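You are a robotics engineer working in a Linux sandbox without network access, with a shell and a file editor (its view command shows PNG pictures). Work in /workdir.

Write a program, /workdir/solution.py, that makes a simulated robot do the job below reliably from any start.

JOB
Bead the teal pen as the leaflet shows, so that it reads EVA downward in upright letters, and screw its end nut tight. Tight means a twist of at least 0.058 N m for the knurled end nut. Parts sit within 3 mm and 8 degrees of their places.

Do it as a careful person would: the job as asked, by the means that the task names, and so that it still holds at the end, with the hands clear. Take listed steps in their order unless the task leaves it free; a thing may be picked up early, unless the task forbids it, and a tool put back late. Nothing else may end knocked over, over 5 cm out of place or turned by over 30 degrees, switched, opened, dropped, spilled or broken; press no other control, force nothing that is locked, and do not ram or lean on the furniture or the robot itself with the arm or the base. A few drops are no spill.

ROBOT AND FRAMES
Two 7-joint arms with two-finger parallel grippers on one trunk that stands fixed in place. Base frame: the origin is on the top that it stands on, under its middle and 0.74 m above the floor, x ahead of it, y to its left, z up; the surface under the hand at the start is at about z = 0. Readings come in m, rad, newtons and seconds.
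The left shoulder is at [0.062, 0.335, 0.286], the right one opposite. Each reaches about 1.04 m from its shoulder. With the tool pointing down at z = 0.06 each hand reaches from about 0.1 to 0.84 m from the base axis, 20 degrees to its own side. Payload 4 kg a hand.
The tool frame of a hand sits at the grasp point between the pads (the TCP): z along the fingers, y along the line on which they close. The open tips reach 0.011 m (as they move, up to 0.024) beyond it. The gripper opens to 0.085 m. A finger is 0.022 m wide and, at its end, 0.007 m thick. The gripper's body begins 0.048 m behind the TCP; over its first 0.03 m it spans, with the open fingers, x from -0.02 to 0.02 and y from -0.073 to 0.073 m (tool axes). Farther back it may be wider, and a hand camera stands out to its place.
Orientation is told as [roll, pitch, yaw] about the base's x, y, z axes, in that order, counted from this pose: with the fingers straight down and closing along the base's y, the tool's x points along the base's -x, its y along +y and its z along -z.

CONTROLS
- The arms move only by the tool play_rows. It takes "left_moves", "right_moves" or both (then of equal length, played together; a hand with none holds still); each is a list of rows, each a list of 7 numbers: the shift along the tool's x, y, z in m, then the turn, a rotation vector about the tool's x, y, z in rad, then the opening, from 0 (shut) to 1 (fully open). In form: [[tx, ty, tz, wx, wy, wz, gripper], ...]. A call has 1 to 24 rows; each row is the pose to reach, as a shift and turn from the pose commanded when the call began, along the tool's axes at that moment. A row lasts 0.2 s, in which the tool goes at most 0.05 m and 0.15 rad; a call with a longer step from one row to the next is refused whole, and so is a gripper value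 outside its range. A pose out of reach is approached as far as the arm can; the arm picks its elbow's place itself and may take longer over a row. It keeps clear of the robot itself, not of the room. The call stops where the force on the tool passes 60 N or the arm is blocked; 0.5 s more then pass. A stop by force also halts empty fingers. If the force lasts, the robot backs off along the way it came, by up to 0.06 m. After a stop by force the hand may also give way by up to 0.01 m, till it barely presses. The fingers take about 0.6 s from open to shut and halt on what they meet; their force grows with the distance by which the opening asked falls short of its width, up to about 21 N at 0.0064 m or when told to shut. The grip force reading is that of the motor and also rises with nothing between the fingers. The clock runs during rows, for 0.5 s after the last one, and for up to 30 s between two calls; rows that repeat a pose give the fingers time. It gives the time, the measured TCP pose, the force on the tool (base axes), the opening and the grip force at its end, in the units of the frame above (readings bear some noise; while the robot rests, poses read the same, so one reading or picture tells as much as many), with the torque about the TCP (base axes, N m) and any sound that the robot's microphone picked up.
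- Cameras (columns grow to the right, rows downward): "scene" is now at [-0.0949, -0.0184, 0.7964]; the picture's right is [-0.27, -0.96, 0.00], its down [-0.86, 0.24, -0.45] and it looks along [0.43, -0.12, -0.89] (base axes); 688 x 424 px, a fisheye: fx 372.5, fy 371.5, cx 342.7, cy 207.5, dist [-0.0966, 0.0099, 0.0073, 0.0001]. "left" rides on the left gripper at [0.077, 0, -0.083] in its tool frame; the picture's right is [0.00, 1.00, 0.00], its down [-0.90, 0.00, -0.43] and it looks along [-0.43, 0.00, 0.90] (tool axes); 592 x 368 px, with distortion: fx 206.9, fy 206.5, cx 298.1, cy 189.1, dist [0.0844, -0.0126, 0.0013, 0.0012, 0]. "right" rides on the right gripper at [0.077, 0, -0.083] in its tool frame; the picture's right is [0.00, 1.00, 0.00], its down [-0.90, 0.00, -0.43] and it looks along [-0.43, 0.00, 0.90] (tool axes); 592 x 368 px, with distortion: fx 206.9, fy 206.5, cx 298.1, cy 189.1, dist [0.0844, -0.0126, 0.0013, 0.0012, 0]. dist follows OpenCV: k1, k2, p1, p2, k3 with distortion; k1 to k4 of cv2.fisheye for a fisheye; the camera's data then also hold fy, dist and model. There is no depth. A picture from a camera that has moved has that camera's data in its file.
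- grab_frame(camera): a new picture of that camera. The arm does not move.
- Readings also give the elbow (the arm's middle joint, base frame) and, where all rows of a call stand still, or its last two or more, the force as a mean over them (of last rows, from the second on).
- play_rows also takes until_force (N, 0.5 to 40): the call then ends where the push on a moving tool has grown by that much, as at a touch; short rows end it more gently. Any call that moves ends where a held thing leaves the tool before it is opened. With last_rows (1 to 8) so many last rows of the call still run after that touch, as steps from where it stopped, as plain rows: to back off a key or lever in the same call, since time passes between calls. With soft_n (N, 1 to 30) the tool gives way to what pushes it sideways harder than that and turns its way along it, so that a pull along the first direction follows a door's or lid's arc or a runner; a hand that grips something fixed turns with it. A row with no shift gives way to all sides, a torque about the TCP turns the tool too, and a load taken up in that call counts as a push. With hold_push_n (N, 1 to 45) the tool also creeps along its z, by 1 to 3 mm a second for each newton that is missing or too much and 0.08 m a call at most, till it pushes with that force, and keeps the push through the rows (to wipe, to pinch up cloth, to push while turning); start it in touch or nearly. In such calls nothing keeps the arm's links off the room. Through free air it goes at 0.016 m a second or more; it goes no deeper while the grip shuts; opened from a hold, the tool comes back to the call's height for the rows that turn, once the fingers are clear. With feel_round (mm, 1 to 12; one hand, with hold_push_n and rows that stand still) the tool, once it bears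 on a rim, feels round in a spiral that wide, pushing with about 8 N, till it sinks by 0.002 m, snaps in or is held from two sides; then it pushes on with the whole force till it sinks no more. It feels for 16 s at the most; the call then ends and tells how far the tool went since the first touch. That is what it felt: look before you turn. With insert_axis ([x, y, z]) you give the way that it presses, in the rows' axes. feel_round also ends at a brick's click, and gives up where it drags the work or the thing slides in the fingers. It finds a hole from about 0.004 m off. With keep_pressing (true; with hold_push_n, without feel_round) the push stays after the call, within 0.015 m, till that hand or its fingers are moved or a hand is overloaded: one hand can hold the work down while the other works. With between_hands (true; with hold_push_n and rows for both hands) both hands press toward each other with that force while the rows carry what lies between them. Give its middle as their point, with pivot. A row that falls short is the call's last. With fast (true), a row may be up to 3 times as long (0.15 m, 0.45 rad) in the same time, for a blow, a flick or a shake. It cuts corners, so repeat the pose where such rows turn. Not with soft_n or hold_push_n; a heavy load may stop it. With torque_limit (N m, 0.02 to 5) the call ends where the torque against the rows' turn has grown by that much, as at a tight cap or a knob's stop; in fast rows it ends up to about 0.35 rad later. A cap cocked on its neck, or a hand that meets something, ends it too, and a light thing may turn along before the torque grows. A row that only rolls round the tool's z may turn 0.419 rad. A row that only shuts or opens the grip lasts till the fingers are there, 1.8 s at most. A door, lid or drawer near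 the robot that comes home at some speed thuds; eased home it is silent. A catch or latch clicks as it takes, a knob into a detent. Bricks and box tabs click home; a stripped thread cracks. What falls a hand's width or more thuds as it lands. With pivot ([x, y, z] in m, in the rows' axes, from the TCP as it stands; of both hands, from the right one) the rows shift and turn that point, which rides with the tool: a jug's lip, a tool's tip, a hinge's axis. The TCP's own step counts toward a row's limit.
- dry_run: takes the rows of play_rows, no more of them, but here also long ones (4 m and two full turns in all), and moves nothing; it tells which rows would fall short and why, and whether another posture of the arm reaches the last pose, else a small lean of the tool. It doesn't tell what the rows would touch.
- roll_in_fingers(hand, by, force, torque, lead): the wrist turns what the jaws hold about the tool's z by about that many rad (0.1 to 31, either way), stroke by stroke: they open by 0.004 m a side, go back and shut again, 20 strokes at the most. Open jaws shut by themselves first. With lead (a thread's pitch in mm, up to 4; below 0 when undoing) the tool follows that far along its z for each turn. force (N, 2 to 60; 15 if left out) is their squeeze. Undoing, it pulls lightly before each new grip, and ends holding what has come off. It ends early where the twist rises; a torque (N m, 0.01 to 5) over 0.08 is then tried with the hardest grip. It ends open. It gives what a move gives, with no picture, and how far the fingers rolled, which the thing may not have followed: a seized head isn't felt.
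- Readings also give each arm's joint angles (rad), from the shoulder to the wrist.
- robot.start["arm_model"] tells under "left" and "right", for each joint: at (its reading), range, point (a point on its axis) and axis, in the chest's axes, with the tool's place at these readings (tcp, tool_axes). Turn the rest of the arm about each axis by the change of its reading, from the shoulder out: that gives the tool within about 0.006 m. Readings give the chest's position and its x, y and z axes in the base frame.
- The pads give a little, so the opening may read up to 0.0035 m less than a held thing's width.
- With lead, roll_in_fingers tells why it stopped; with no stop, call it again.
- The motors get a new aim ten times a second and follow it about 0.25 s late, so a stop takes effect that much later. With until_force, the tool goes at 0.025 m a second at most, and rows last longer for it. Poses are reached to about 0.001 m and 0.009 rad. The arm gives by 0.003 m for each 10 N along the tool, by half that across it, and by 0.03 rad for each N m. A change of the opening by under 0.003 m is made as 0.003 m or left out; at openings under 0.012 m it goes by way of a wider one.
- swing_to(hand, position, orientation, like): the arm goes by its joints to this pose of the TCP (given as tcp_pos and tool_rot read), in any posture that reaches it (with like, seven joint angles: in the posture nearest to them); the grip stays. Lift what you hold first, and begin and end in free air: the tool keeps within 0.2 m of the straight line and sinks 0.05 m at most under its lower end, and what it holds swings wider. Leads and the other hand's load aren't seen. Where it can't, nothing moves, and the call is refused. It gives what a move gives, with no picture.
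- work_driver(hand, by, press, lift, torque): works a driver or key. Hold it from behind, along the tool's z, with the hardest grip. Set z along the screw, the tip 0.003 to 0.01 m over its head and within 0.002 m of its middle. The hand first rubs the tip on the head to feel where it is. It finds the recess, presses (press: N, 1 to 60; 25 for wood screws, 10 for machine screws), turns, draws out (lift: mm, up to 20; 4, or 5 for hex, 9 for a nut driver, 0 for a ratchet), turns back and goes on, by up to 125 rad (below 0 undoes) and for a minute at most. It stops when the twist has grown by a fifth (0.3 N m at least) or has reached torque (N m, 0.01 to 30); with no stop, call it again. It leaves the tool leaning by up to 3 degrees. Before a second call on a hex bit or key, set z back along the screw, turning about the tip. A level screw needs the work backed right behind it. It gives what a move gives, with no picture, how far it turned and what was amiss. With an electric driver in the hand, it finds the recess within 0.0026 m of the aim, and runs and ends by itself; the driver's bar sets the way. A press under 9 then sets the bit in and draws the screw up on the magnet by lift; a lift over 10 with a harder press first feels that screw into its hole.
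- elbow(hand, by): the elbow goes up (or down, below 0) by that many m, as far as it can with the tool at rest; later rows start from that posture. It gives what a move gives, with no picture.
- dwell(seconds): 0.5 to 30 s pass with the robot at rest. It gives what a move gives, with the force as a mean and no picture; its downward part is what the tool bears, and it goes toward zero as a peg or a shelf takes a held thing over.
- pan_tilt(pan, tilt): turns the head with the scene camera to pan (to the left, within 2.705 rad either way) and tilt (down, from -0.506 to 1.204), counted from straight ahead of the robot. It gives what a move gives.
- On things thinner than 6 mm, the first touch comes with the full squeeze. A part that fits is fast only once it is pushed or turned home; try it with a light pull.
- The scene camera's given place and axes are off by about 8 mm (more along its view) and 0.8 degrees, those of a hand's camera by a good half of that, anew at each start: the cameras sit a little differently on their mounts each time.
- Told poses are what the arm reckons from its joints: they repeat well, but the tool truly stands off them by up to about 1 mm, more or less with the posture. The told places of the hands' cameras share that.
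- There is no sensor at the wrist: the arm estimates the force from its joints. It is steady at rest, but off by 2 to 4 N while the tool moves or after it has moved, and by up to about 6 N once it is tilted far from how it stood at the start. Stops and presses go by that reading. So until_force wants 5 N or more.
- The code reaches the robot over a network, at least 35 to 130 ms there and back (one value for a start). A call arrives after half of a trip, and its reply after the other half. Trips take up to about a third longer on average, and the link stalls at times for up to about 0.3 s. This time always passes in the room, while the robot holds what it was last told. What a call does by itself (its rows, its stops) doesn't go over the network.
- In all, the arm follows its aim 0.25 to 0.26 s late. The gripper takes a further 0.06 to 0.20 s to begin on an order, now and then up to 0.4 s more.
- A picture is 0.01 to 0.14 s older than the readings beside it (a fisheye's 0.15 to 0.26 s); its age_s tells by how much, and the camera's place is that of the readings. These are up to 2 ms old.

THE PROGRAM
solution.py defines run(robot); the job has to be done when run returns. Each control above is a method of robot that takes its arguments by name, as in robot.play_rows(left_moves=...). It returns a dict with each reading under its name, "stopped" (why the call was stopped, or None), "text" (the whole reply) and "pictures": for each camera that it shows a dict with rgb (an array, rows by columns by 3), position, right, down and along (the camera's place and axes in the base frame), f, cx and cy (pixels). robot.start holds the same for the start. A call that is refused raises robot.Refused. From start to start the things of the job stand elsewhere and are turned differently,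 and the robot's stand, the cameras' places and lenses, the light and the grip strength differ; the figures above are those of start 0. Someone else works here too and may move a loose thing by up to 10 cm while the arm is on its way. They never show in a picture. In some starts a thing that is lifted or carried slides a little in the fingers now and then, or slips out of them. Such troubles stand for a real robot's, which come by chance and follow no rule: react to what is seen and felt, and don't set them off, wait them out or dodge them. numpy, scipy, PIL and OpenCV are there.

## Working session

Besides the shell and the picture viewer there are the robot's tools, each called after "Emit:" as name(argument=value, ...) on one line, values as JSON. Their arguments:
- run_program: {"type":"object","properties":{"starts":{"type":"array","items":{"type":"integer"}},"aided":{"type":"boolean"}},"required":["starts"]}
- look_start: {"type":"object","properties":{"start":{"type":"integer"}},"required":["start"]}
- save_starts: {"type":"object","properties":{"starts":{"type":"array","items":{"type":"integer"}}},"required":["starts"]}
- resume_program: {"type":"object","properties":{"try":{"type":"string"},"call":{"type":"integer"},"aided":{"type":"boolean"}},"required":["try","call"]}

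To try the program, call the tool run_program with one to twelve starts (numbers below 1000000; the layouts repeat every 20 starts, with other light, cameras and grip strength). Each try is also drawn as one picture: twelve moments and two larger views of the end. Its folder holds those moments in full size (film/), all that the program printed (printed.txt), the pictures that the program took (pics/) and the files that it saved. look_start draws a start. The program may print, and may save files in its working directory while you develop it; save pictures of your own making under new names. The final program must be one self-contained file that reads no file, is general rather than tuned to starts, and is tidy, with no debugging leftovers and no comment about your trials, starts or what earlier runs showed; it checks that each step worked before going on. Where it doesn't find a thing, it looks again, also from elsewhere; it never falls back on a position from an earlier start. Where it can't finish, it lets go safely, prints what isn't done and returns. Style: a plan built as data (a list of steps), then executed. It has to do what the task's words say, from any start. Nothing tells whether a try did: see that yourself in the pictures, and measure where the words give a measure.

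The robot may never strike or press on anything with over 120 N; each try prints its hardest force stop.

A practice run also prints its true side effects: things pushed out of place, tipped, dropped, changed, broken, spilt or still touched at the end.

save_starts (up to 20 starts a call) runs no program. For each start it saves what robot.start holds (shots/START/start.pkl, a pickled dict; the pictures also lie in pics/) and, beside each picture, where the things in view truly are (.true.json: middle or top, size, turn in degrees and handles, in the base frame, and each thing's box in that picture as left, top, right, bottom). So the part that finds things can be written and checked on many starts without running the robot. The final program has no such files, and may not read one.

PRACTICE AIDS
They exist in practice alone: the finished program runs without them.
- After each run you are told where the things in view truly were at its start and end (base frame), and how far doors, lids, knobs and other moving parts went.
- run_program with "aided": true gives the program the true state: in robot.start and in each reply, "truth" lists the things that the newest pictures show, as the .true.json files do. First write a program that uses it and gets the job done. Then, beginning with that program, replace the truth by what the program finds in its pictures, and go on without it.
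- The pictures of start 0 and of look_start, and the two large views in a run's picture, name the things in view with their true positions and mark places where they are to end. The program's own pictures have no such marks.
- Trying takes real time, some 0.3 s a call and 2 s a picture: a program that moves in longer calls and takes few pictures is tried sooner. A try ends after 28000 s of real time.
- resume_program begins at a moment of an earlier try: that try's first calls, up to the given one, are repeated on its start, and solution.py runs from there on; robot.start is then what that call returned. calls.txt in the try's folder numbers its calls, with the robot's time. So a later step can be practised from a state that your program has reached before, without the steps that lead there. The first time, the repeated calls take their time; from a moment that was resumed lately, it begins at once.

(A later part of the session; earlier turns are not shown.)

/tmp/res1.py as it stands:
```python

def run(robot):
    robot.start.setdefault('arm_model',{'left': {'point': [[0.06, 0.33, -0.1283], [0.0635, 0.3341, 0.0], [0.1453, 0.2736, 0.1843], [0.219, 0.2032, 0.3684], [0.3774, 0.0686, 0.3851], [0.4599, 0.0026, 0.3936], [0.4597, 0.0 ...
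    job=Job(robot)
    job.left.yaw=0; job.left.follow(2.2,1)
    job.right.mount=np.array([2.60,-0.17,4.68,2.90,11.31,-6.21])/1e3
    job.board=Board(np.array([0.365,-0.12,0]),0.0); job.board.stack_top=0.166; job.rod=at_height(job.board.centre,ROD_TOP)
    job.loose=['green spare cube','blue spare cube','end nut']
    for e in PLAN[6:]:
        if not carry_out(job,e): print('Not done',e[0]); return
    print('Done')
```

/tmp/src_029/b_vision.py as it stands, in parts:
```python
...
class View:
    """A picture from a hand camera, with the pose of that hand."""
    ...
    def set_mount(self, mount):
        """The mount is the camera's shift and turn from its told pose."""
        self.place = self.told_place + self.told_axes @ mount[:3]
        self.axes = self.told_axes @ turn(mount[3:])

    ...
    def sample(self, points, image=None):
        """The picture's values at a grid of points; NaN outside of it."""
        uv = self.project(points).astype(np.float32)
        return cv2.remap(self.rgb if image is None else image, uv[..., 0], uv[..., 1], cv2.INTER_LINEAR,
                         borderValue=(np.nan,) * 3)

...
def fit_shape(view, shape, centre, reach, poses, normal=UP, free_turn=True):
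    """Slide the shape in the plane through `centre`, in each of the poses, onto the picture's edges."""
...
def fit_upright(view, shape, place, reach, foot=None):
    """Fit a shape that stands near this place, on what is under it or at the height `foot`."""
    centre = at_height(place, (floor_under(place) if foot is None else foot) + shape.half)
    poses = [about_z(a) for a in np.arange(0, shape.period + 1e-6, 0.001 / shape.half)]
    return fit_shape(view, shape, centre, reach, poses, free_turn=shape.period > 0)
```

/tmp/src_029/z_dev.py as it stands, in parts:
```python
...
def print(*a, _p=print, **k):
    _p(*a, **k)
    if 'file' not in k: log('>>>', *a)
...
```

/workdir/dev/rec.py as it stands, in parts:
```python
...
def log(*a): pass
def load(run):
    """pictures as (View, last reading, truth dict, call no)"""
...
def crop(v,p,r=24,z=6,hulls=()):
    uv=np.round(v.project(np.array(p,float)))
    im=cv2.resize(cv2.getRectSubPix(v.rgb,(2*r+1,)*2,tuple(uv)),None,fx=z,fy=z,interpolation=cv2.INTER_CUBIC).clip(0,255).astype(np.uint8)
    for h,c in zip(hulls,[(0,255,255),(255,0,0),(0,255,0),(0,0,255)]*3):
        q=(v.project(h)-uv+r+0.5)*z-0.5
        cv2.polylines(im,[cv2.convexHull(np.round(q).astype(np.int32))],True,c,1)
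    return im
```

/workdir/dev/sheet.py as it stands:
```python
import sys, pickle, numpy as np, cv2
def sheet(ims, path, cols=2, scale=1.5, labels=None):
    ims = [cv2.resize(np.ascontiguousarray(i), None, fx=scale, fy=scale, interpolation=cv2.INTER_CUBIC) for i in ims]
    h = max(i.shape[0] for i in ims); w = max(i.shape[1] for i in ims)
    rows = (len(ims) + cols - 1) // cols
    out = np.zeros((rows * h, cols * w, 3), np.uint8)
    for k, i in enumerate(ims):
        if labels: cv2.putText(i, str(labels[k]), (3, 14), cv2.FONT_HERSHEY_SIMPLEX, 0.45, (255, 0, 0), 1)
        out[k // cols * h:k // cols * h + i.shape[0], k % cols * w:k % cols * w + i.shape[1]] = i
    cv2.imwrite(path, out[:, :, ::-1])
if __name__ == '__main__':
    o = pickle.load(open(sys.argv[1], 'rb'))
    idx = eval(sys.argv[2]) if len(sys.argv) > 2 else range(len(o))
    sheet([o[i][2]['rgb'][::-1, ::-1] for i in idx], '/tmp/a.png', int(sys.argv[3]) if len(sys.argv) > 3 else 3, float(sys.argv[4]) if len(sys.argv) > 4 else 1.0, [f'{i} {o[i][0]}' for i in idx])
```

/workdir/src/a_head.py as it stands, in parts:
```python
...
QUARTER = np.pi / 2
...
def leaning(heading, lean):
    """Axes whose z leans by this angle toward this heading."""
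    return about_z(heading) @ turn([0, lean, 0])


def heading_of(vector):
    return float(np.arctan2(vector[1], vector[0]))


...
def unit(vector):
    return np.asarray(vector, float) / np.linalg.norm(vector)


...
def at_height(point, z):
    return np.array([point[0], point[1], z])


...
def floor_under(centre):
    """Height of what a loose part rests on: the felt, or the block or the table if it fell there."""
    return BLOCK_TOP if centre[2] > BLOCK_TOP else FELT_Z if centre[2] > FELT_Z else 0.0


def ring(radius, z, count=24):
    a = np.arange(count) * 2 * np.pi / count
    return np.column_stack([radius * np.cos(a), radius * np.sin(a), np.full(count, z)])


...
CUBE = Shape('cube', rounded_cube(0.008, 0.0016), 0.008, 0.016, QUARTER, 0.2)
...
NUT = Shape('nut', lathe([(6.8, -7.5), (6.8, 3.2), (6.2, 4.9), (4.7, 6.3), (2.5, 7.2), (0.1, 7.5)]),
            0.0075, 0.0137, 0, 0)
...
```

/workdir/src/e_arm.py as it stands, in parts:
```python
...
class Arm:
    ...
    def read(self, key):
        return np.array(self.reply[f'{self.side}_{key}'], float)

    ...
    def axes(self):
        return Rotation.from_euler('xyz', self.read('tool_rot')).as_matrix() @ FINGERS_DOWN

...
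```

```bash
cd /workdir; grep "block" runs/030_start118/log.txt | head -8; grep "mount" runs/029_start118/log.txt; grep "mount=" /tmp/res1.py; cat > /tmp/a15.py <<'EOF'
exec(open('/workdir/dev/rec.py').read())
import re
m=np.array(list(map(float,re.findall(r'mount \[([^\]]*)\]',open('runs/029_start118/log.txt').read())[-1].split())))/1e3
for run,idx in (('029_start118',range(55,66)),('030_start118',[0,1,2,3,4,15,16,17,18,55,56,59,60])):
    P,rec=load(run)
    for i in idx:
        v,last,T,c=P[i]; v.set_mount(m); out=[]
        for k,sh in (('green',CUBE),('blue',CUBE),('knurled',NUT)):
            if k in T and T[k]['centre'][2]<0.03:
                f=fit_upright(v,sh,np.array(T[k]['centre']),0.007); out.append((k[:2],round(float(f.score),1),((f.centre-T[k]['centre'])[:2]*1e3).round(1).tolist()))
        print(run[:3],i,np.round(last['right_tcp_pos'],3),round(last['right_tool_rot'][2],2),out)
EOF
python3 /tmp/a15.py
```

```text
c2 p0 t344 block 1.742 [2.74 2.24]
c5 p1 t350 block 1.76 [1.94 2.06]
c7 p2 t355 block 1.92 [2.34 0.93]
c9 p3 t358 block 1.896 [2.02 2.09]
c11 p4 t360 block 1.719 [1.39 1.68]
c77 p15 t447 block 1.741 [1.46 1.15]
c239 p55 t609 block 1.774 [2.68 2.68]
c250 p59 t622 block 1.774 [1.82 2.63]
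c14 p4 t41 mount [2.60 -0.17 4.68 2.90 11.31 -6.21] scatter 0.2914 [('ye', 5), ('pi', 4), ('wh', 5), ('gr', 4), ('bl', 5), ('pu', 4), ('en', 5)]
    job.right.mount=np.array([2.60,-0.17,4.68,2.90,11.31,-6.21])/1e3
029 55 [ 0.26 -0.07  0.04] -0.52 [('gr', 1.5, [4.0, 3.2]), ('bl', 0.8, [11.3, -2.5]), ('kn', 2.1, [2.4, 2.2])]
029 56 [ 0.39 -0.12  0.27] -0.01 [('gr', 2.3, [1.6, 2.5]), ('bl', 2.5, [2.3, 1.0]), ('kn', 1.9, [-0.4, 1.4])]
029 57 [ 0.23 -0.11  0.07] -1.83 [('gr', 0.0, [3.0, 14.5]), ('bl', 2.2, [2.7, 1.3]), ('kn', 1.9, [-0.2, 0.6])]
029 58 [ 0.24 -0.11  0.07] -2.53 [('gr', 0.0, [-31.4, -36.3]), ('bl', 0.4, [12.2, -23.3]), ('kn', 1.9, [0.3, 0.7])]
029 59 [ 0.24 -0.11  0.04] -2.48 [('gr', 0.0, [-56.0, -36.4]), ('bl', 0.3, [20.4, -15.6]), ('kn', 1.5, [1.8, 1.4])]
029 60 [ 0.39 -0.12  0.27] 0.0 [('gr', 2.4, [2.1, 2.0]), ('bl', 2.4, [2.2, 1.0]), ('kn', 2.0, [2.0, 1.2])]
029 61 [0.31 0.06 0.07] -1.83 [('gr', 2.2, [2.8, 0.8]), ('bl', 0.9, [4.2, 2.6]), ('kn', 2.1, [2.7, -0.1])]
029 62 [0.31 0.06 0.07] -0.52 [('gr', 2.1, [3.5, 1.6]), ('bl', 0.5, [8.5, -8.7]), ('kn', 2.0, [3.1, 1.4])]
029 63 [0.31 0.06 0.04] -0.52 [('gr', 1.8, [3.3, 1.4]), ('bl', 0.2, [-0.8, 11.8]), ('kn', 2.1, [2.8, 1.7])]
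029 64 [ 0.39 -0.12  0.27] -0.01 [('gr', 2.4, [1.1, 2.1]), ('bl', 2.3, [2.6, 2.1])]
029 65 [ 0.35 -0.12  0.25] -3.1 [('gr', 2.4, [2.1, 2.9]), ('bl', 2.5, [2.3, 2.4])]
030 0 [ 0.39 -0.12  0.27] -0.0 [('gr', 2.3, [2.6, 2.8]), ('bl', 2.3, [2.4, 1.6])]
030 1 [ 0.34 -0.12  0.25] -3.1 [('gr', 2.5, [1.5, 3.4]), ('bl', 2.5, [3.0, 2.8])]
030 2 [ 0.38 -0.28  0.23] -0.4 [('gr', 1.7, [2.2, 0.9]), ('bl', 2.6, [3.1, 0.6])]
030 3 [0.36 0.04 0.23] 0.1 [('gr', 2.4, [2.5, 2.3]), ('bl', 1.8, [3.1, 1.1])]
030 4 [ 0.3  -0.11  0.25] -0.0 [('gr', 2.3, [1.2, 2.1]), ('bl', 2.3, [1.8, 1.6])]
030 15 [ 0.39 -0.12  0.27] 0.0 [('gr', 2.3, [1.1, 1.5]), ('bl', 2.4, [1.4, 1.0]), ('kn', 2.1, [1.2, 3.8])]
030 16 [0.34 0.03 0.07] -1.83 [('gr', 2.3, [3.0, 1.4]), ('bl', 1.0, [5.3, 1.1]), ('kn', 2.1, [2.0, -0.3])]
030 17 [0.34 0.03 0.07] -0.53 [('gr', 2.1, [2.7, 2.0]), ('bl', 0.5, [3.1, -8.0]), ('kn', 2.1, [3.8, 1.5])]
030 18 [0.34 0.03 0.04] -0.53 [('gr', 2.3, [2.7, 2.3]), ('bl', 0.2, [6.2, 2.9]), ('kn', 2.2, [4.1, 1.6])]
030 55 [ 0.39 -0.12  0.27] 0.0 [('gr', 2.4, [2.4, 3.2]), ('bl', 2.3, [3.1, 2.5]), ('kn', 2.1, [2.4, 6.0])]
030 56 [0.39 0.1  0.07] -1.83 [('gr', 1.5, [1.6, 8.1]), ('bl', 1.0, [-8.2, -11.0]), ('kn', 2.1, [0.9, -0.9])]
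030 59 [ 0.39 -0.12  0.27] 0.0 [('gr', 2.4, [1.5, 3.2]), ('bl', 2.3, [2.6, 2.5]), ('kn', 2.1, [1.7, 5.9])]
030 60 [0.39 0.1  0.07] -1.83 [('gr', 1.4, [3.0, -2.2]), ('bl', 0.9, [4.2, -10.4]), ('kn', 2.1, [0.9, -0.9])]
```

```bash
cd /workdir; cat > /tmp/a16.py <<'EOF'
exec(open('/workdir/dev/rec.py').read())
m=np.array([2.60,-0.17,4.68,2.90,11.31,-6.21])/1e3
P,rec=load('030_start118'); ims=[];labs=[]
for i in (9,10,11,12,13,14,15,16,17,18,55,56):
    v,last,T,c=P[i]; v.set_mount(m); t=T['knurled']; print(i,t['centre'],t['yaw'],t['tilt'])
    ims.append(crop(v,np.array(t['centre'])+[0.002,0.002,0],24,6)); labs.append(str(i))
sheet(ims,'/tmp/s.png',4,1,labs)
EOF
python3 /tmp/a16.py
```

```text
9 [0.361, -0.104, 0.061] -147.0 90
10 [0.361, -0.104, 0.061] -147.0 90
11 [0.361, -0.104, 0.061] -147.0 90
12 [0.361, -0.104, 0.061] -147.0 90
13 [0.361, -0.104, 0.061] -147.0 90
14 [0.361, -0.104, 0.061] -147.0 90
15 [0.335, 0.027, 0.02] -111.0 180
16 [0.335, 0.027, 0.02] -111.0 180
17 [0.335, 0.027, 0.02] -111.0 180
18 [0.335, 0.027, 0.02] -111.0 180
55 [0.392, 0.089, 0.02] -78.0 180
56 [0.392, 0.089, 0.02] -78.0 180
```

View /tmp/s.png

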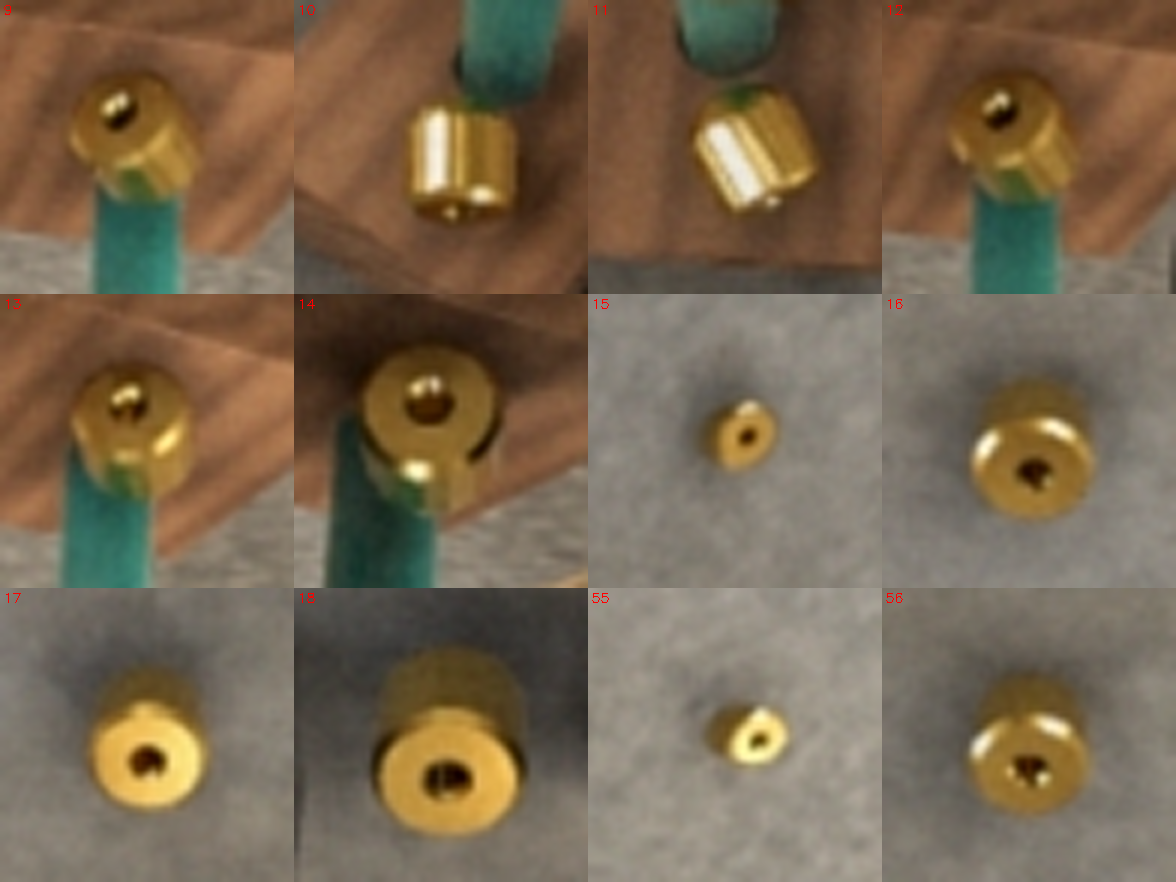

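```bash
cd /workdir; cat > /tmp/a17.py <<'EOF'
exec(open('/workdir/dev/rec.py').read())
import os,re
data=[]
for run in sorted(os.listdir('runs')):
    if not os.path.exists(f'runs/{run}/rec.pkl') or run[:3]<'019': continue
    L=open(f'runs/{run}/log.txt').read().splitlines()
    idx=[(int(m[1]),L[j+1]) for j,l in enumerate(L) if (m:=re.match(r'c\d+ p(\d+) t\d+ nut ',l))]
    if not idx: continue
    try: P,rec=load(run)
    except Exception: continue
    for p,nxt in idx:
        v,last,T,c=P[p]
        if run[:3]=='030': v.set_mount(np.array([2.60,-0.17,4.68,2.90,11.31,-6.21])/1e3)
        m=re.search(r'\[(\S+) (\S+)\]$',nxt)
        if 'knurled' not in T or not m: continue
        data.append((run,p,v,T['knurled'],np.radians([float(m[1]),float(m[2])])))
print(len(data), {t:sum(abs(d[3]['tilt']-t)<30 for d in data) for t in (0,90,180)})
pickle.dump([(r,p,dict(v.__dict__,rgb=v.rgb.astype(np.uint8)),t,a) for r,p,v,t,a in data],open('/tmp/nuts.pkl','wb'))
EOF
python3 /tmp/a17.py
cat > /tmp/a18.py <<'EOF'
exec(open('/workdir/dev/rec.py').read())
data=[]
for r,p,d,t,a in pickle.load(open('/tmp/nuts.pkl','rb')):
    v=View.__new__(View); v.__dict__.update(d); v.rgb=v.rgb.astype(np.float32); data.append((r,p,v,t,a))
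def hole_in_end(view,centre,axes):
    """axes z toward the end"""
    brightness=np.log(view.rgb.max(2)+10).astype(np.float32)
    probes=np.vstack([ring(0.0005,NUT.half,4),ring(0.0012,NUT.half,8),ring(0.0033,NUT.half,12)])
    shifts=np.array([(x,y,0) for x,y in product(np.arange(-0.0025,0.0026,0.0005),repeat=2)])
    inside,around=np.hsplit(view.sample(centre+(shifts[:,None]+probes)@axes.T,brightness),2)
    return np.nanmax(np.sort(around,1)[:,:3].mean(1)-np.sort(inside,1)[:,:6].mean(1))
if __name__=='__main__':
  res=[]
  for r,p,v,t,a in data:
    c=np.array(t['centre']); 
    if abs(t['tilt']-90)<30:
        f=fit_shape(v,NUT,at_height(c,floor_under(c)+NUT.width/2),0.005,[leaning(h,QUARTER) for h in a[0]+np.radians([-10,0,10,170,180,190])]) if a[1]>1 else None
        if f is None: continue
        ax=f.axes
    else: f=fit_upright(v,NUT,c,0.005); ax=f.axes
    facing=ax[:,2]@unit(v.place-f.centre); end=ax if facing>0 else ax*[1,-1,-1]
    res.append((r,p,t['tilt'],abs(facing),hole_in_end(v,f.centre,end),v,f))
  for k in (0,180):
    x=np.array([q[4] for q in res if abs(q[2]-k)<30]); print(k,len(x),np.percentile(x,[0,50,90,99,100]))
  ly=sorted([q for q in res if abs(q[2]-90)<30 and q[3]>0.3],key=lambda q:-q[4])
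  up=sorted([q for q in res if abs(q[2])<30],key=lambda q:-q[4])[:8]
  print(len(ly))
  show=ly[:48]+up
  sheet([crop(q[5],q[6].centre,22,3) for q in show],'/tmp/s.png',8,1,[f'{q[4]:.2f} f{q[3]:.1f} t{q[2]}' for q in show])
EOF
python3 /tmp/a18.py
```

```text
528 {0: 296, 90: 212, 180: 17}
0 296 [-0.27  0.03  0.15  0.3   0.35]
180 17 [0.1  1.03 1.39 1.53 1.56]
144
```

View /tmp/s.png

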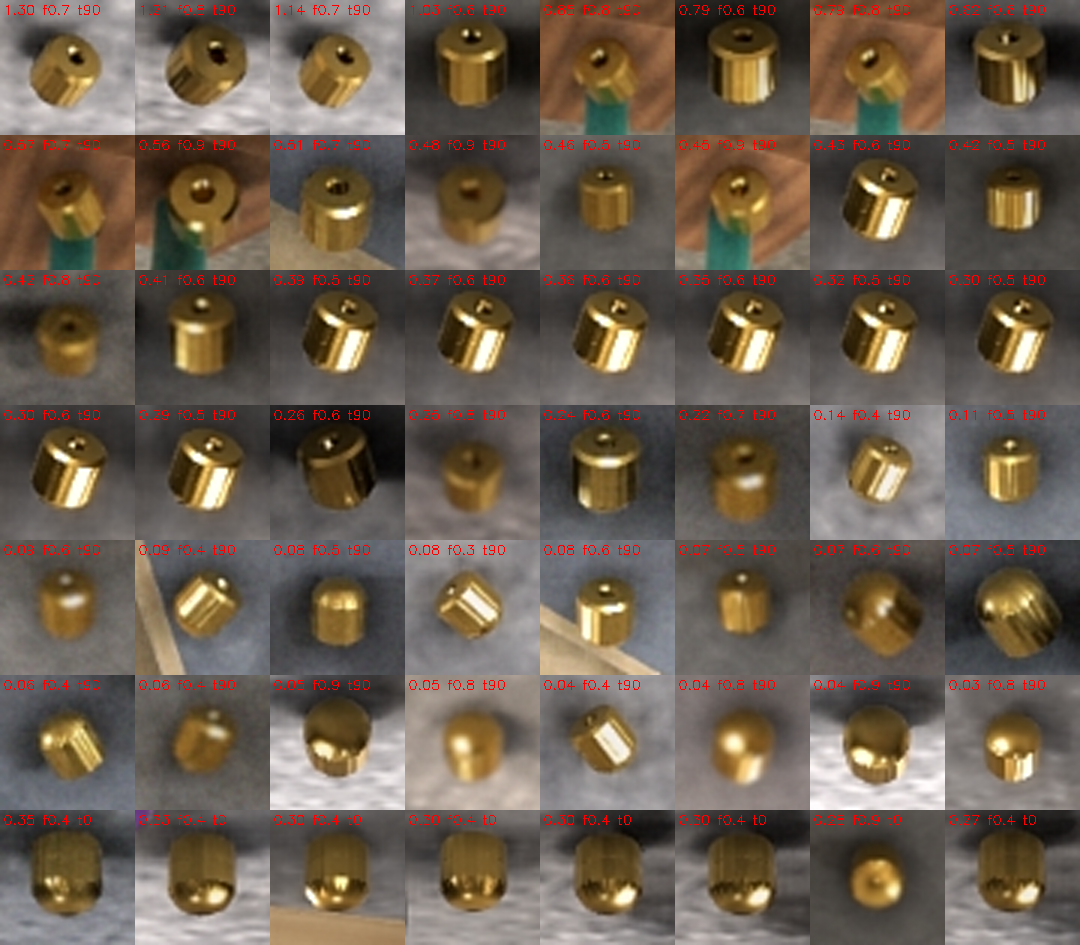

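```bash
cd /workdir; cat > /tmp/a19.py <<'EOF'
__name__='x'
exec(open('/tmp/a18.py').read())
from collections import Counter
print(Counter(d[0] for d in data if d[3]['tilt']>150))
res=[]
for r,p,v,t,a in data:
    c=np.array(t['centre']); fit=fit_upright(v,NUT,c,0.006)
    sl=heading_of(v.place-fit.centre); low=at_height(fit.centre,floor_under(fit.centre)+NUT.width/2)
    inv=fit_shape(v,NUT,fit.centre,0.004,[leaning(0,np.pi)],free_turn=False)
    op=fit_shape(v,NUT,low,0.004,[leaning(sl+np.pi+h,QUARTER) for h in np.radians(np.arange(-50,51,10))])
    ly=fit_shape(v,NUT,low,0.004,[leaning(h,QUARTER) for h in np.radians(np.arange(0,360,10))])
    row=[t['tilt'],fit.score,ly.score]
    for f in (inv,op): row+=[f.score,-f.axes[:,2]@unit(v.place-f.centre),hole_in_end(v,f.centre,f.axes*[1,-1,-1])]
    res.append(row)
res=np.array(res); np.save('/tmp/nutres.npy',res)
EOF
time python3 /tmp/a19.py; cat > /tmp/a20.py <<'EOF'
__name__='x'
exec(open('/tmp/a18.py').read())
res=np.load('/tmp/nutres.npy'); best=res[:,[1,2,3,6]].max(1)
print('inverted truth'); print(res[res[:,0]>150])
for k in (0,90):
    m=abs(res[:,0]-k)<30
    i=np.argsort(-res[:,5]*m)[:8]; print('truth',k,'top inverted contrast'); print(res[i])
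m=res[:,0]<30; i=np.argsort(-res[:,8]*m)[:10]; print('upright, top open contrast'); print(res[i])
m=abs(res[:,0]-90)<30; i=np.argsort(-res[:,8]*m)[:64]
sheet([crop(data[j][2],data[j][3]['centre'],24,2) for j in i],'/tmp/s.png',11,1,[f'{res[j,8]:.2f} {res[j,6]-best[j]:.2f}' for j in i])
EOF
python3 /tmp/a20.py
```

```text
Counter({'030_start118': 9, '026_start75': 5, '025_start64': 3})
inverted truth
[[180.     2.09   2.     2.11   0.87   1.08   1.99   0.49   0.02]
 [180.     2.06   1.95   2.06   0.88   1.39   1.95   0.48  -0.09]
 [180.     2.22   2.14   2.16   0.82   1.56   2.15   0.59  -0.05]
 [180.     1.98   1.93   1.98   0.88   0.54   1.9    0.48  -0.03]
 [180.     2.03   1.95   2.02   0.87   0.65   1.95   0.5   -0.06]
 [180.     2.09   2.1    2.09   0.8    1.03   2.1    0.61  -0.05]
 [180.     1.88   1.9    1.87   0.58   0.33   1.89   0.82  -0.03]
 [180.     1.93   1.89   1.87   0.39   0.34   1.89   0.92  -0.03]
 [180.     2.08   1.98   2.07   0.86   0.89   1.99   0.52  -0.02]
 [180.     2.14   2.03   2.11   0.87   1.17   2.03   0.5   -0.01]
 [180.     2.17   2.14   2.15   0.8    1.42   2.14   0.61  -0.03]
 [180.     2.06   1.99   2.06   0.85   0.79   1.98   0.54  -0.04]
 [180.     2.05   1.96   2.05   0.86   1.08   1.96   0.53  -0.01]
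 [180.     2.07   1.99   2.07   0.86   1.     1.98   0.53  -0.02]
 [180.     2.07   2.     2.08   0.86   0.95   1.99   0.52  -0.02]
 [180.     2.06   1.96   2.02   0.87   0.97   1.96   0.5   -0.04]
 [180.     2.2    2.19   2.17   0.8    1.25   2.19   0.62  -0.04]]
truth 0 top inverted contrast
[[ 0.    2.22  2.08  2.17  0.87  0.28  2.09  0.51 -0.06]
 [ 0.    2.    1.93  1.89  0.82  0.25  1.93  0.58 -0.03]
 [ 0.    2.06  2.04  2.    0.79  0.23  2.04  0.63 -0.06]
 [ 0.    2.23  2.04  2.15  0.88  0.22  2.06  0.49 -0.05]
 [ 0.    2.15  2.    2.09  0.87  0.21  2.01  0.51 -0.05]
 [ 0.    1.87  1.75  1.85  0.86  0.19  1.75  0.51 -0.02]
 [ 0.    1.99  1.86  1.79  0.76  0.19  1.86  0.67 -0.06]
 [ 0.    2.14  2.    2.09  0.87  0.18  2.01  0.51 -0.03]]
truth 90 top inverted contrast
[[90.    2.21  2.21  2.17  0.89  0.19  2.2   0.42 -0.1 ]
 [90.    1.95  2.18  1.93  0.87  0.18  2.13  0.28 -0.1 ]
 [90.    2.2   2.19  2.22  0.98  0.17  2.13  0.21 -0.14]
 [90.    1.68  1.85  1.5   0.39  0.16  1.85  0.92  0.  ]
 [90.    2.04  2.17  2.01  0.89  0.16  2.17  0.11 -0.03]
 [90.    2.    2.19  1.99  0.88  0.15  1.9   0.49 -0.07]
 [90.    1.69  1.89  1.65  0.49  0.15  1.89  0.86  0.82]
 [90.    1.72  2.03  1.48  0.4   0.14  2.03  0.92  0.13]]
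upright, top open contrast
[[ 0.    2.27  2.08  2.2   0.89  0.07  2.08  0.45  0.07]
 [ 0.    2.2   1.98  2.15  0.88 -0.02  1.98  0.48  0.05]
 [ 0.    2.05  1.9   2.01  0.88  0.09  1.91  0.49  0.05]
 [ 0.    2.13  2.03  2.1   0.86 -0.    2.03  0.52  0.04]
 [ 0.    2.18  2.17  2.    0.4   0.06  2.17  0.92  0.04]
 [ 0.    2.2   2.04  2.17  0.88  0.12  2.05  0.49  0.04]
 [ 0.    2.18  2.17  2.    0.4   0.01  2.17  0.92  0.04]
 [ 0.    2.27  2.08  2.19  0.87  0.17  2.09  0.51  0.04]
 [ 0.    1.99  1.8   1.93  0.88 -0.    1.83  0.49  0.03]
 [ 0.    1.85  1.69  1.82  0.88  0.04  1.71  0.49  0.03]]
real	0m55.836s
user	0m54.450s
sys	0m1.700s
```

View /tmp/s.png

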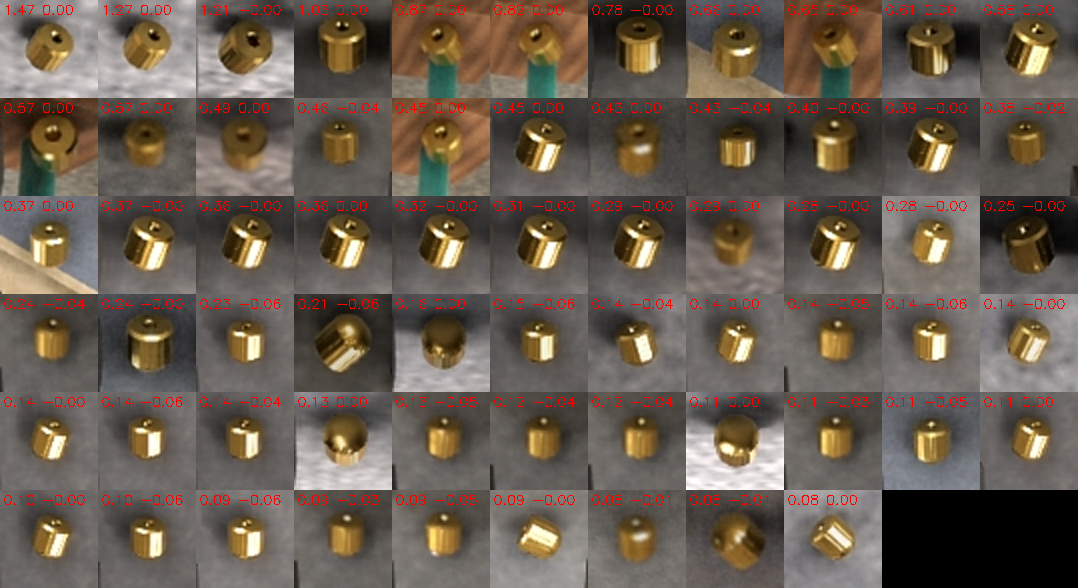

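```bash
cd /workdir; ls; ls src; wc -l src/*.py; cat src/d_read.py
```

```text
build.py
dev
pics
runs
shots
solution.py
src
start0
a_head.py
b_vision.py
c_hand.py
d_find.py
d_read.py
e_arm.py
f_grasp.py
g_job.py
z_dev.py
  138 src/a_head.py
  176 src/b_vision.py
   28 src/c_hand.py
  189 src/d_find.py
  115 src/d_read.py
  175 src/e_arm.py
  146 src/f_grasp.py
  568 src/g_job.py
   39 src/z_dev.py
 1574 total


# ------------------------------------------------- telling which way is up

LEANS = 0.45


def lies(axes):
    return lean_of(axes) > LEANS


def ink(strokes, u, v, width):
    """How dark these strokes (in mm) make the points u, v of a face."""
    points = np.stack([u, v], -1) * 1000
    gaps = []
    for start, end in np.reshape(strokes, (-1, 2, 2)):
        along = np.clip((points - start) @ (end - start) / (np.sum((end - start) ** 2) + 1e-9), 0, 1)
        gaps.append(np.linalg.norm(points - start - along[..., None] * (end - start), axis=-1))
    return np.exp(-(np.min(gaps, 0) / width) ** 2)


def likeness(darkness, pattern, u, v):
    """Correlation of a face with a pattern, apart from smooth shading."""
    seen = np.isfinite(darkness)
    if seen.mean() < 0.7:
        return 0.0
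    shading = np.column_stack([term[seen] for term in (u ** 0, u, v)])
    a, b = (x[seen] - shading @ np.linalg.lstsq(shading, x[seen], rcond=None)[0] for x in (darkness, pattern))
    return a @ b / (np.linalg.norm(a) * np.linalg.norm(b) + 1e-9)


def read_cube(view, fit, letter, hidden):
    """The fit, turned so that its z is the letter's up."""
    u, v = np.meshgrid(*[np.linspace(-0.005, 0.005, 21)] * 2)
    darkness = np.where(hidden, np.nan, -np.log(view.rgb.max(2) + 10)).astype(np.float32)
    heading = yaw_of(fit.axes)
    poses = [leaning(heading + k * QUARTER, lean) for k, lean in
             [(0, 0), (0, np.pi), (0, QUARTER), (1, QUARTER), (2, QUARTER), (3, QUARTER)]]
    scores = np.zeros(len(poses))
    for normal in np.vstack([poses[0].T, -poses[0].T]):
        facing = normal @ unit(view.place - fit.centre)
        if facing < 0.3:
            continue
        for i, axes in enumerate(poses):
            holed = abs(axes[:, 2] @ normal) > 0.5
            up = axes[:, 1 if holed else 2]
            face = fit.centre + CUBE.half * normal + u[..., None] * np.cross(up, normal) + v[..., None] * up
            seen = view.sample(face, darkness)
            strokes, width = ((0, 0, 0, 0), 2.0) if holed else (LETTERS[letter], 1.1)
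            scores[i] += facing * max(likeness(seen, ink(strokes, u + du, v + dv, width), u, v)
                                      for du, dv in product((-0.0005, 0, 0.0005), repeat=2))
    log('letter', scores)  #D
    return fit._replace(axes=poses[scores.argmax()])


def find_hole(view, centre, expected, hidden):
    """The axes whose z runs through the bead's hole, and how much its darker half stands out."""
    brightness = np.where(hidden, np.nan, np.log(view.rgb.max(2) + 10)).astype(np.float32)
    poses = np.array([leaning(heading, lean) for lean in np.radians(np.arange(0, 121, 4))
                      for heading in np.linspace(0, 2 * np.pi, int(90 * np.sin(lean)) + 1, endpoint=False)])
    poses = poses[poses[:, :, 2] @ unit(view.place - centre) > 0.35]
    probes = np.vstack([ring(0.0005, BEAD.half, 4), ring(0.0013, BEAD.half, 8), ring(0.0033, BEAD.half, 12)])
    inside, around = np.hsplit(view.sample(centre + probes @ poses.transpose(0, 2, 1), brightness), 2)
    contrast = np.sort(around, 1)[:, :3].mean(1) - np.sort(inside, 1)[:, :6].mean(1)
    contrast[np.isnan(inside + around).any(1)] = 0
    best = np.argmax(contrast * (1 + 0.7 * (np.abs(poses[:, :, 2] @ expected) > 0.94)))
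    log('hole', contrast[best], 'upright', contrast[poses[:, 2, 2] > 0.98].max(initial=0))  #D
    return poses[best], contrast[best]


def read_bead(view, fit, before, hidden):
    """The upright fit if the hole shows on top, else that of the bead on its side."""
    expected = before.axes[:, 2]
    axes, contrast = find_hole(view, fit.centre, expected, hidden)
    if not lies(axes) and contrast > 0.2:
        return fit
    centre = view.on_plane(view.project(fit.centre), (floor_under(fit.centre) + BEAD.width / 2) * UP)
    axes, contrast = find_hole(view, centre, expected, hidden)
    if contrast < 0.16 or not lies(axes):
        # No hole shows: an earlier reading holds unless this view is low and faces it; then seek farther round.
        sight_line = unit(view.place - centre)
        holds = lies(before.axes) and abs(expected[:2] @ sight_line[:2]) < 0.65
        axes = before.axes if holds else leaning(heading_of(sight_line) + 1.15, QUARTER)
    return Fit(centre, axes, fit.score)


def read_nut(view, fit, before):
    """The upright fit or that of the nut on its side. End on, it looks upright, so then an earlier reading holds."""
    sight_line = heading_of(view.place - fit.centre)
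    poses = [leaning(heading, QUARTER) for heading in np.radians(np.arange(0, 360, 10))
             if abs(wrap(heading - sight_line, np.pi)) > 0.6
             or lies(before.axes) and abs(wrap(heading - yaw_of(before.axes))) < 0.3]
    lying = fit_shape(view, NUT, at_height(fit.centre, floor_under(fit.centre) + NUT.width / 2), 0.004, poses)
    log('nut', fit.score, lying.score)  #D
    return lying if lying.score + 0.11 * lies(before.axes) > fit.score else fit


def fit_resting(view, part, before, hidden):
    """Fit a loose part, any way up, near an earlier fit; the z of the new fit is the part's up."""
    hidden = hidden & (before.centre[2] < BLOCK_TOP)
    fit = fit_upright(view, part.shape, before.centre, 0.006)
    if part.shape is CUBE:
        return read_cube(view, fit, part.letter, hidden)
    return read_bead(view, fit, before, hidden) if part.shape is BEAD else read_nut(view, fit, before)


def turned_by(shape, before, after):
    """The small turn about the vertical between two fits of a part; None if they lie in different ways."""
    lean = lean_of(after.axes)
    if abs(lean - lean_of(before.axes)) > LEANS:
        return None
    change = yaw_of(after.axes) - yaw_of(before.axes)
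    if np.sin(lean) < 0.1:
        return wrap(change, QUARTER) if shape is CUBE else 0.0
    return wrap(change) if abs(wrap(change)) < LEANS else None
```

```bash
cd /workdir; cat /tmp/a18.py; cat build.py; cat /tmp/res1.py
```

```text
exec(open('/workdir/dev/rec.py').read())
data=[]
for r,p,d,t,a in pickle.load(open('/tmp/nuts.pkl','rb')):
    v=View.__new__(View); v.__dict__.update(d); v.rgb=v.rgb.astype(np.float32); data.append((r,p,v,t,a))
def hole_in_end(view,centre,axes):
    """axes z toward the end"""
    brightness=np.log(view.rgb.max(2)+10).astype(np.float32)
    probes=np.vstack([ring(0.0005,NUT.half,4),ring(0.0012,NUT.half,8),ring(0.0033,NUT.half,12)])
    shifts=np.array([(x,y,0) for x,y in product(np.arange(-0.0025,0.0026,0.0005),repeat=2)])
    inside,around=np.hsplit(view.sample(centre+(shifts[:,None]+probes)@axes.T,brightness),2)
    return np.nanmax(np.sort(around,1)[:,:3].mean(1)-np.sort(inside,1)[:,:6].mean(1))
if __name__=='__main__':
  res=[]
  for r,p,v,t,a in data:
    c=np.array(t['centre']); 
    if abs(t['tilt']-90)<30:
        f=fit_shape(v,NUT,at_height(c,floor_under(c)+NUT.width/2),0.005,[leaning(h,QUARTER) for h in a[0]+np.radians([-10,0,10,170,180,190])]) if a[1]>1 else None
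        if f is None: continue
        ax=f.axes
    else: f=fit_upright(v,NUT,c,0.005); ax=f.axes
    facing=ax[:,2]@unit(v.place-f.centre); end=ax if facing>0 else ax*[1,-1,-1]
    res.append((r,p,t['tilt'],abs(facing),hole_in_end(v,f.centre,end),v,f))
  for k in (0,180):
    x=np.array([q[4] for q in res if abs(q[2]-k)<30]); print(k,len(x),np.percentile(x,[0,50,90,99,100]))
  ly=sorted([q for q in res if abs(q[2]-90)<30 and q[3]>0.3],key=lambda q:-q[4])
  up=sorted([q for q in res if abs(q[2])<30],key=lambda q:-q[4])[:8]
  print(len(ly))
  show=ly[:48]+up
  sheet([crop(q[5],q[6].centre,22,3) for q in show],'/tmp/s.png',8,1,[f'{q[4]:.2f} f{q[3]:.1f} t{q[2]}' for q in show])
import sys, glob, re
final = 'final' in sys.argv
text = ''.join(open(f).read() for f in sorted(glob.glob('src/*.py')) if not (final and 'z_dev' in f))
if final: text = ''.join(l for l in text.splitlines(True) if not l.rstrip().endswith('#D'))
open('solution.py', 'w').write(text)
compile(text, 'solution.py', 'exec'); print(len(text.splitlines()), 'lines')

def run(robot):
    robot.start.setdefault('arm_model',{'left': {'point': [[0.06, 0.33, -0.1283], [0.0635, 0.3341, 0.0], [0.1453, 0.2736, 0.1843], [0.219, 0.2032, 0.3684], [0.3774, 0.0686, 0.3851], [0.4599, 0.0026, 0.3936], [0.4597, 0.0025, 0.2262]]}, 'right': {'point': [[0.06, -0.33, -0.1283], [0.0651, -0.3282, 0.0], [0.1076, -0.4316, 0.1784], [0.1398, -0.5334, 0.3598], [0.2772, -0.3781, 0.3818], [0.3491, -0.3009, 0.3914], [0.349, -0.3, 0.224]]}})
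    job=Job(robot)
    job.left.yaw=0; job.left.follow(2.2,1)
    job.right.mount=np.array([2.60,-0.17,4.68,2.90,11.31,-6.21])/1e3
    job.board=Board(np.array([0.365,-0.12,0]),0.0); job.board.stack_top=0.166; job.rod=at_height(job.board.centre,ROD_TOP)
    job.loose=['green spare cube','blue spare cube','end nut']
    for e in PLAN[6:]:
        if not carry_out(job,e): print('Not done',e[0]); return
    print('Done')
```

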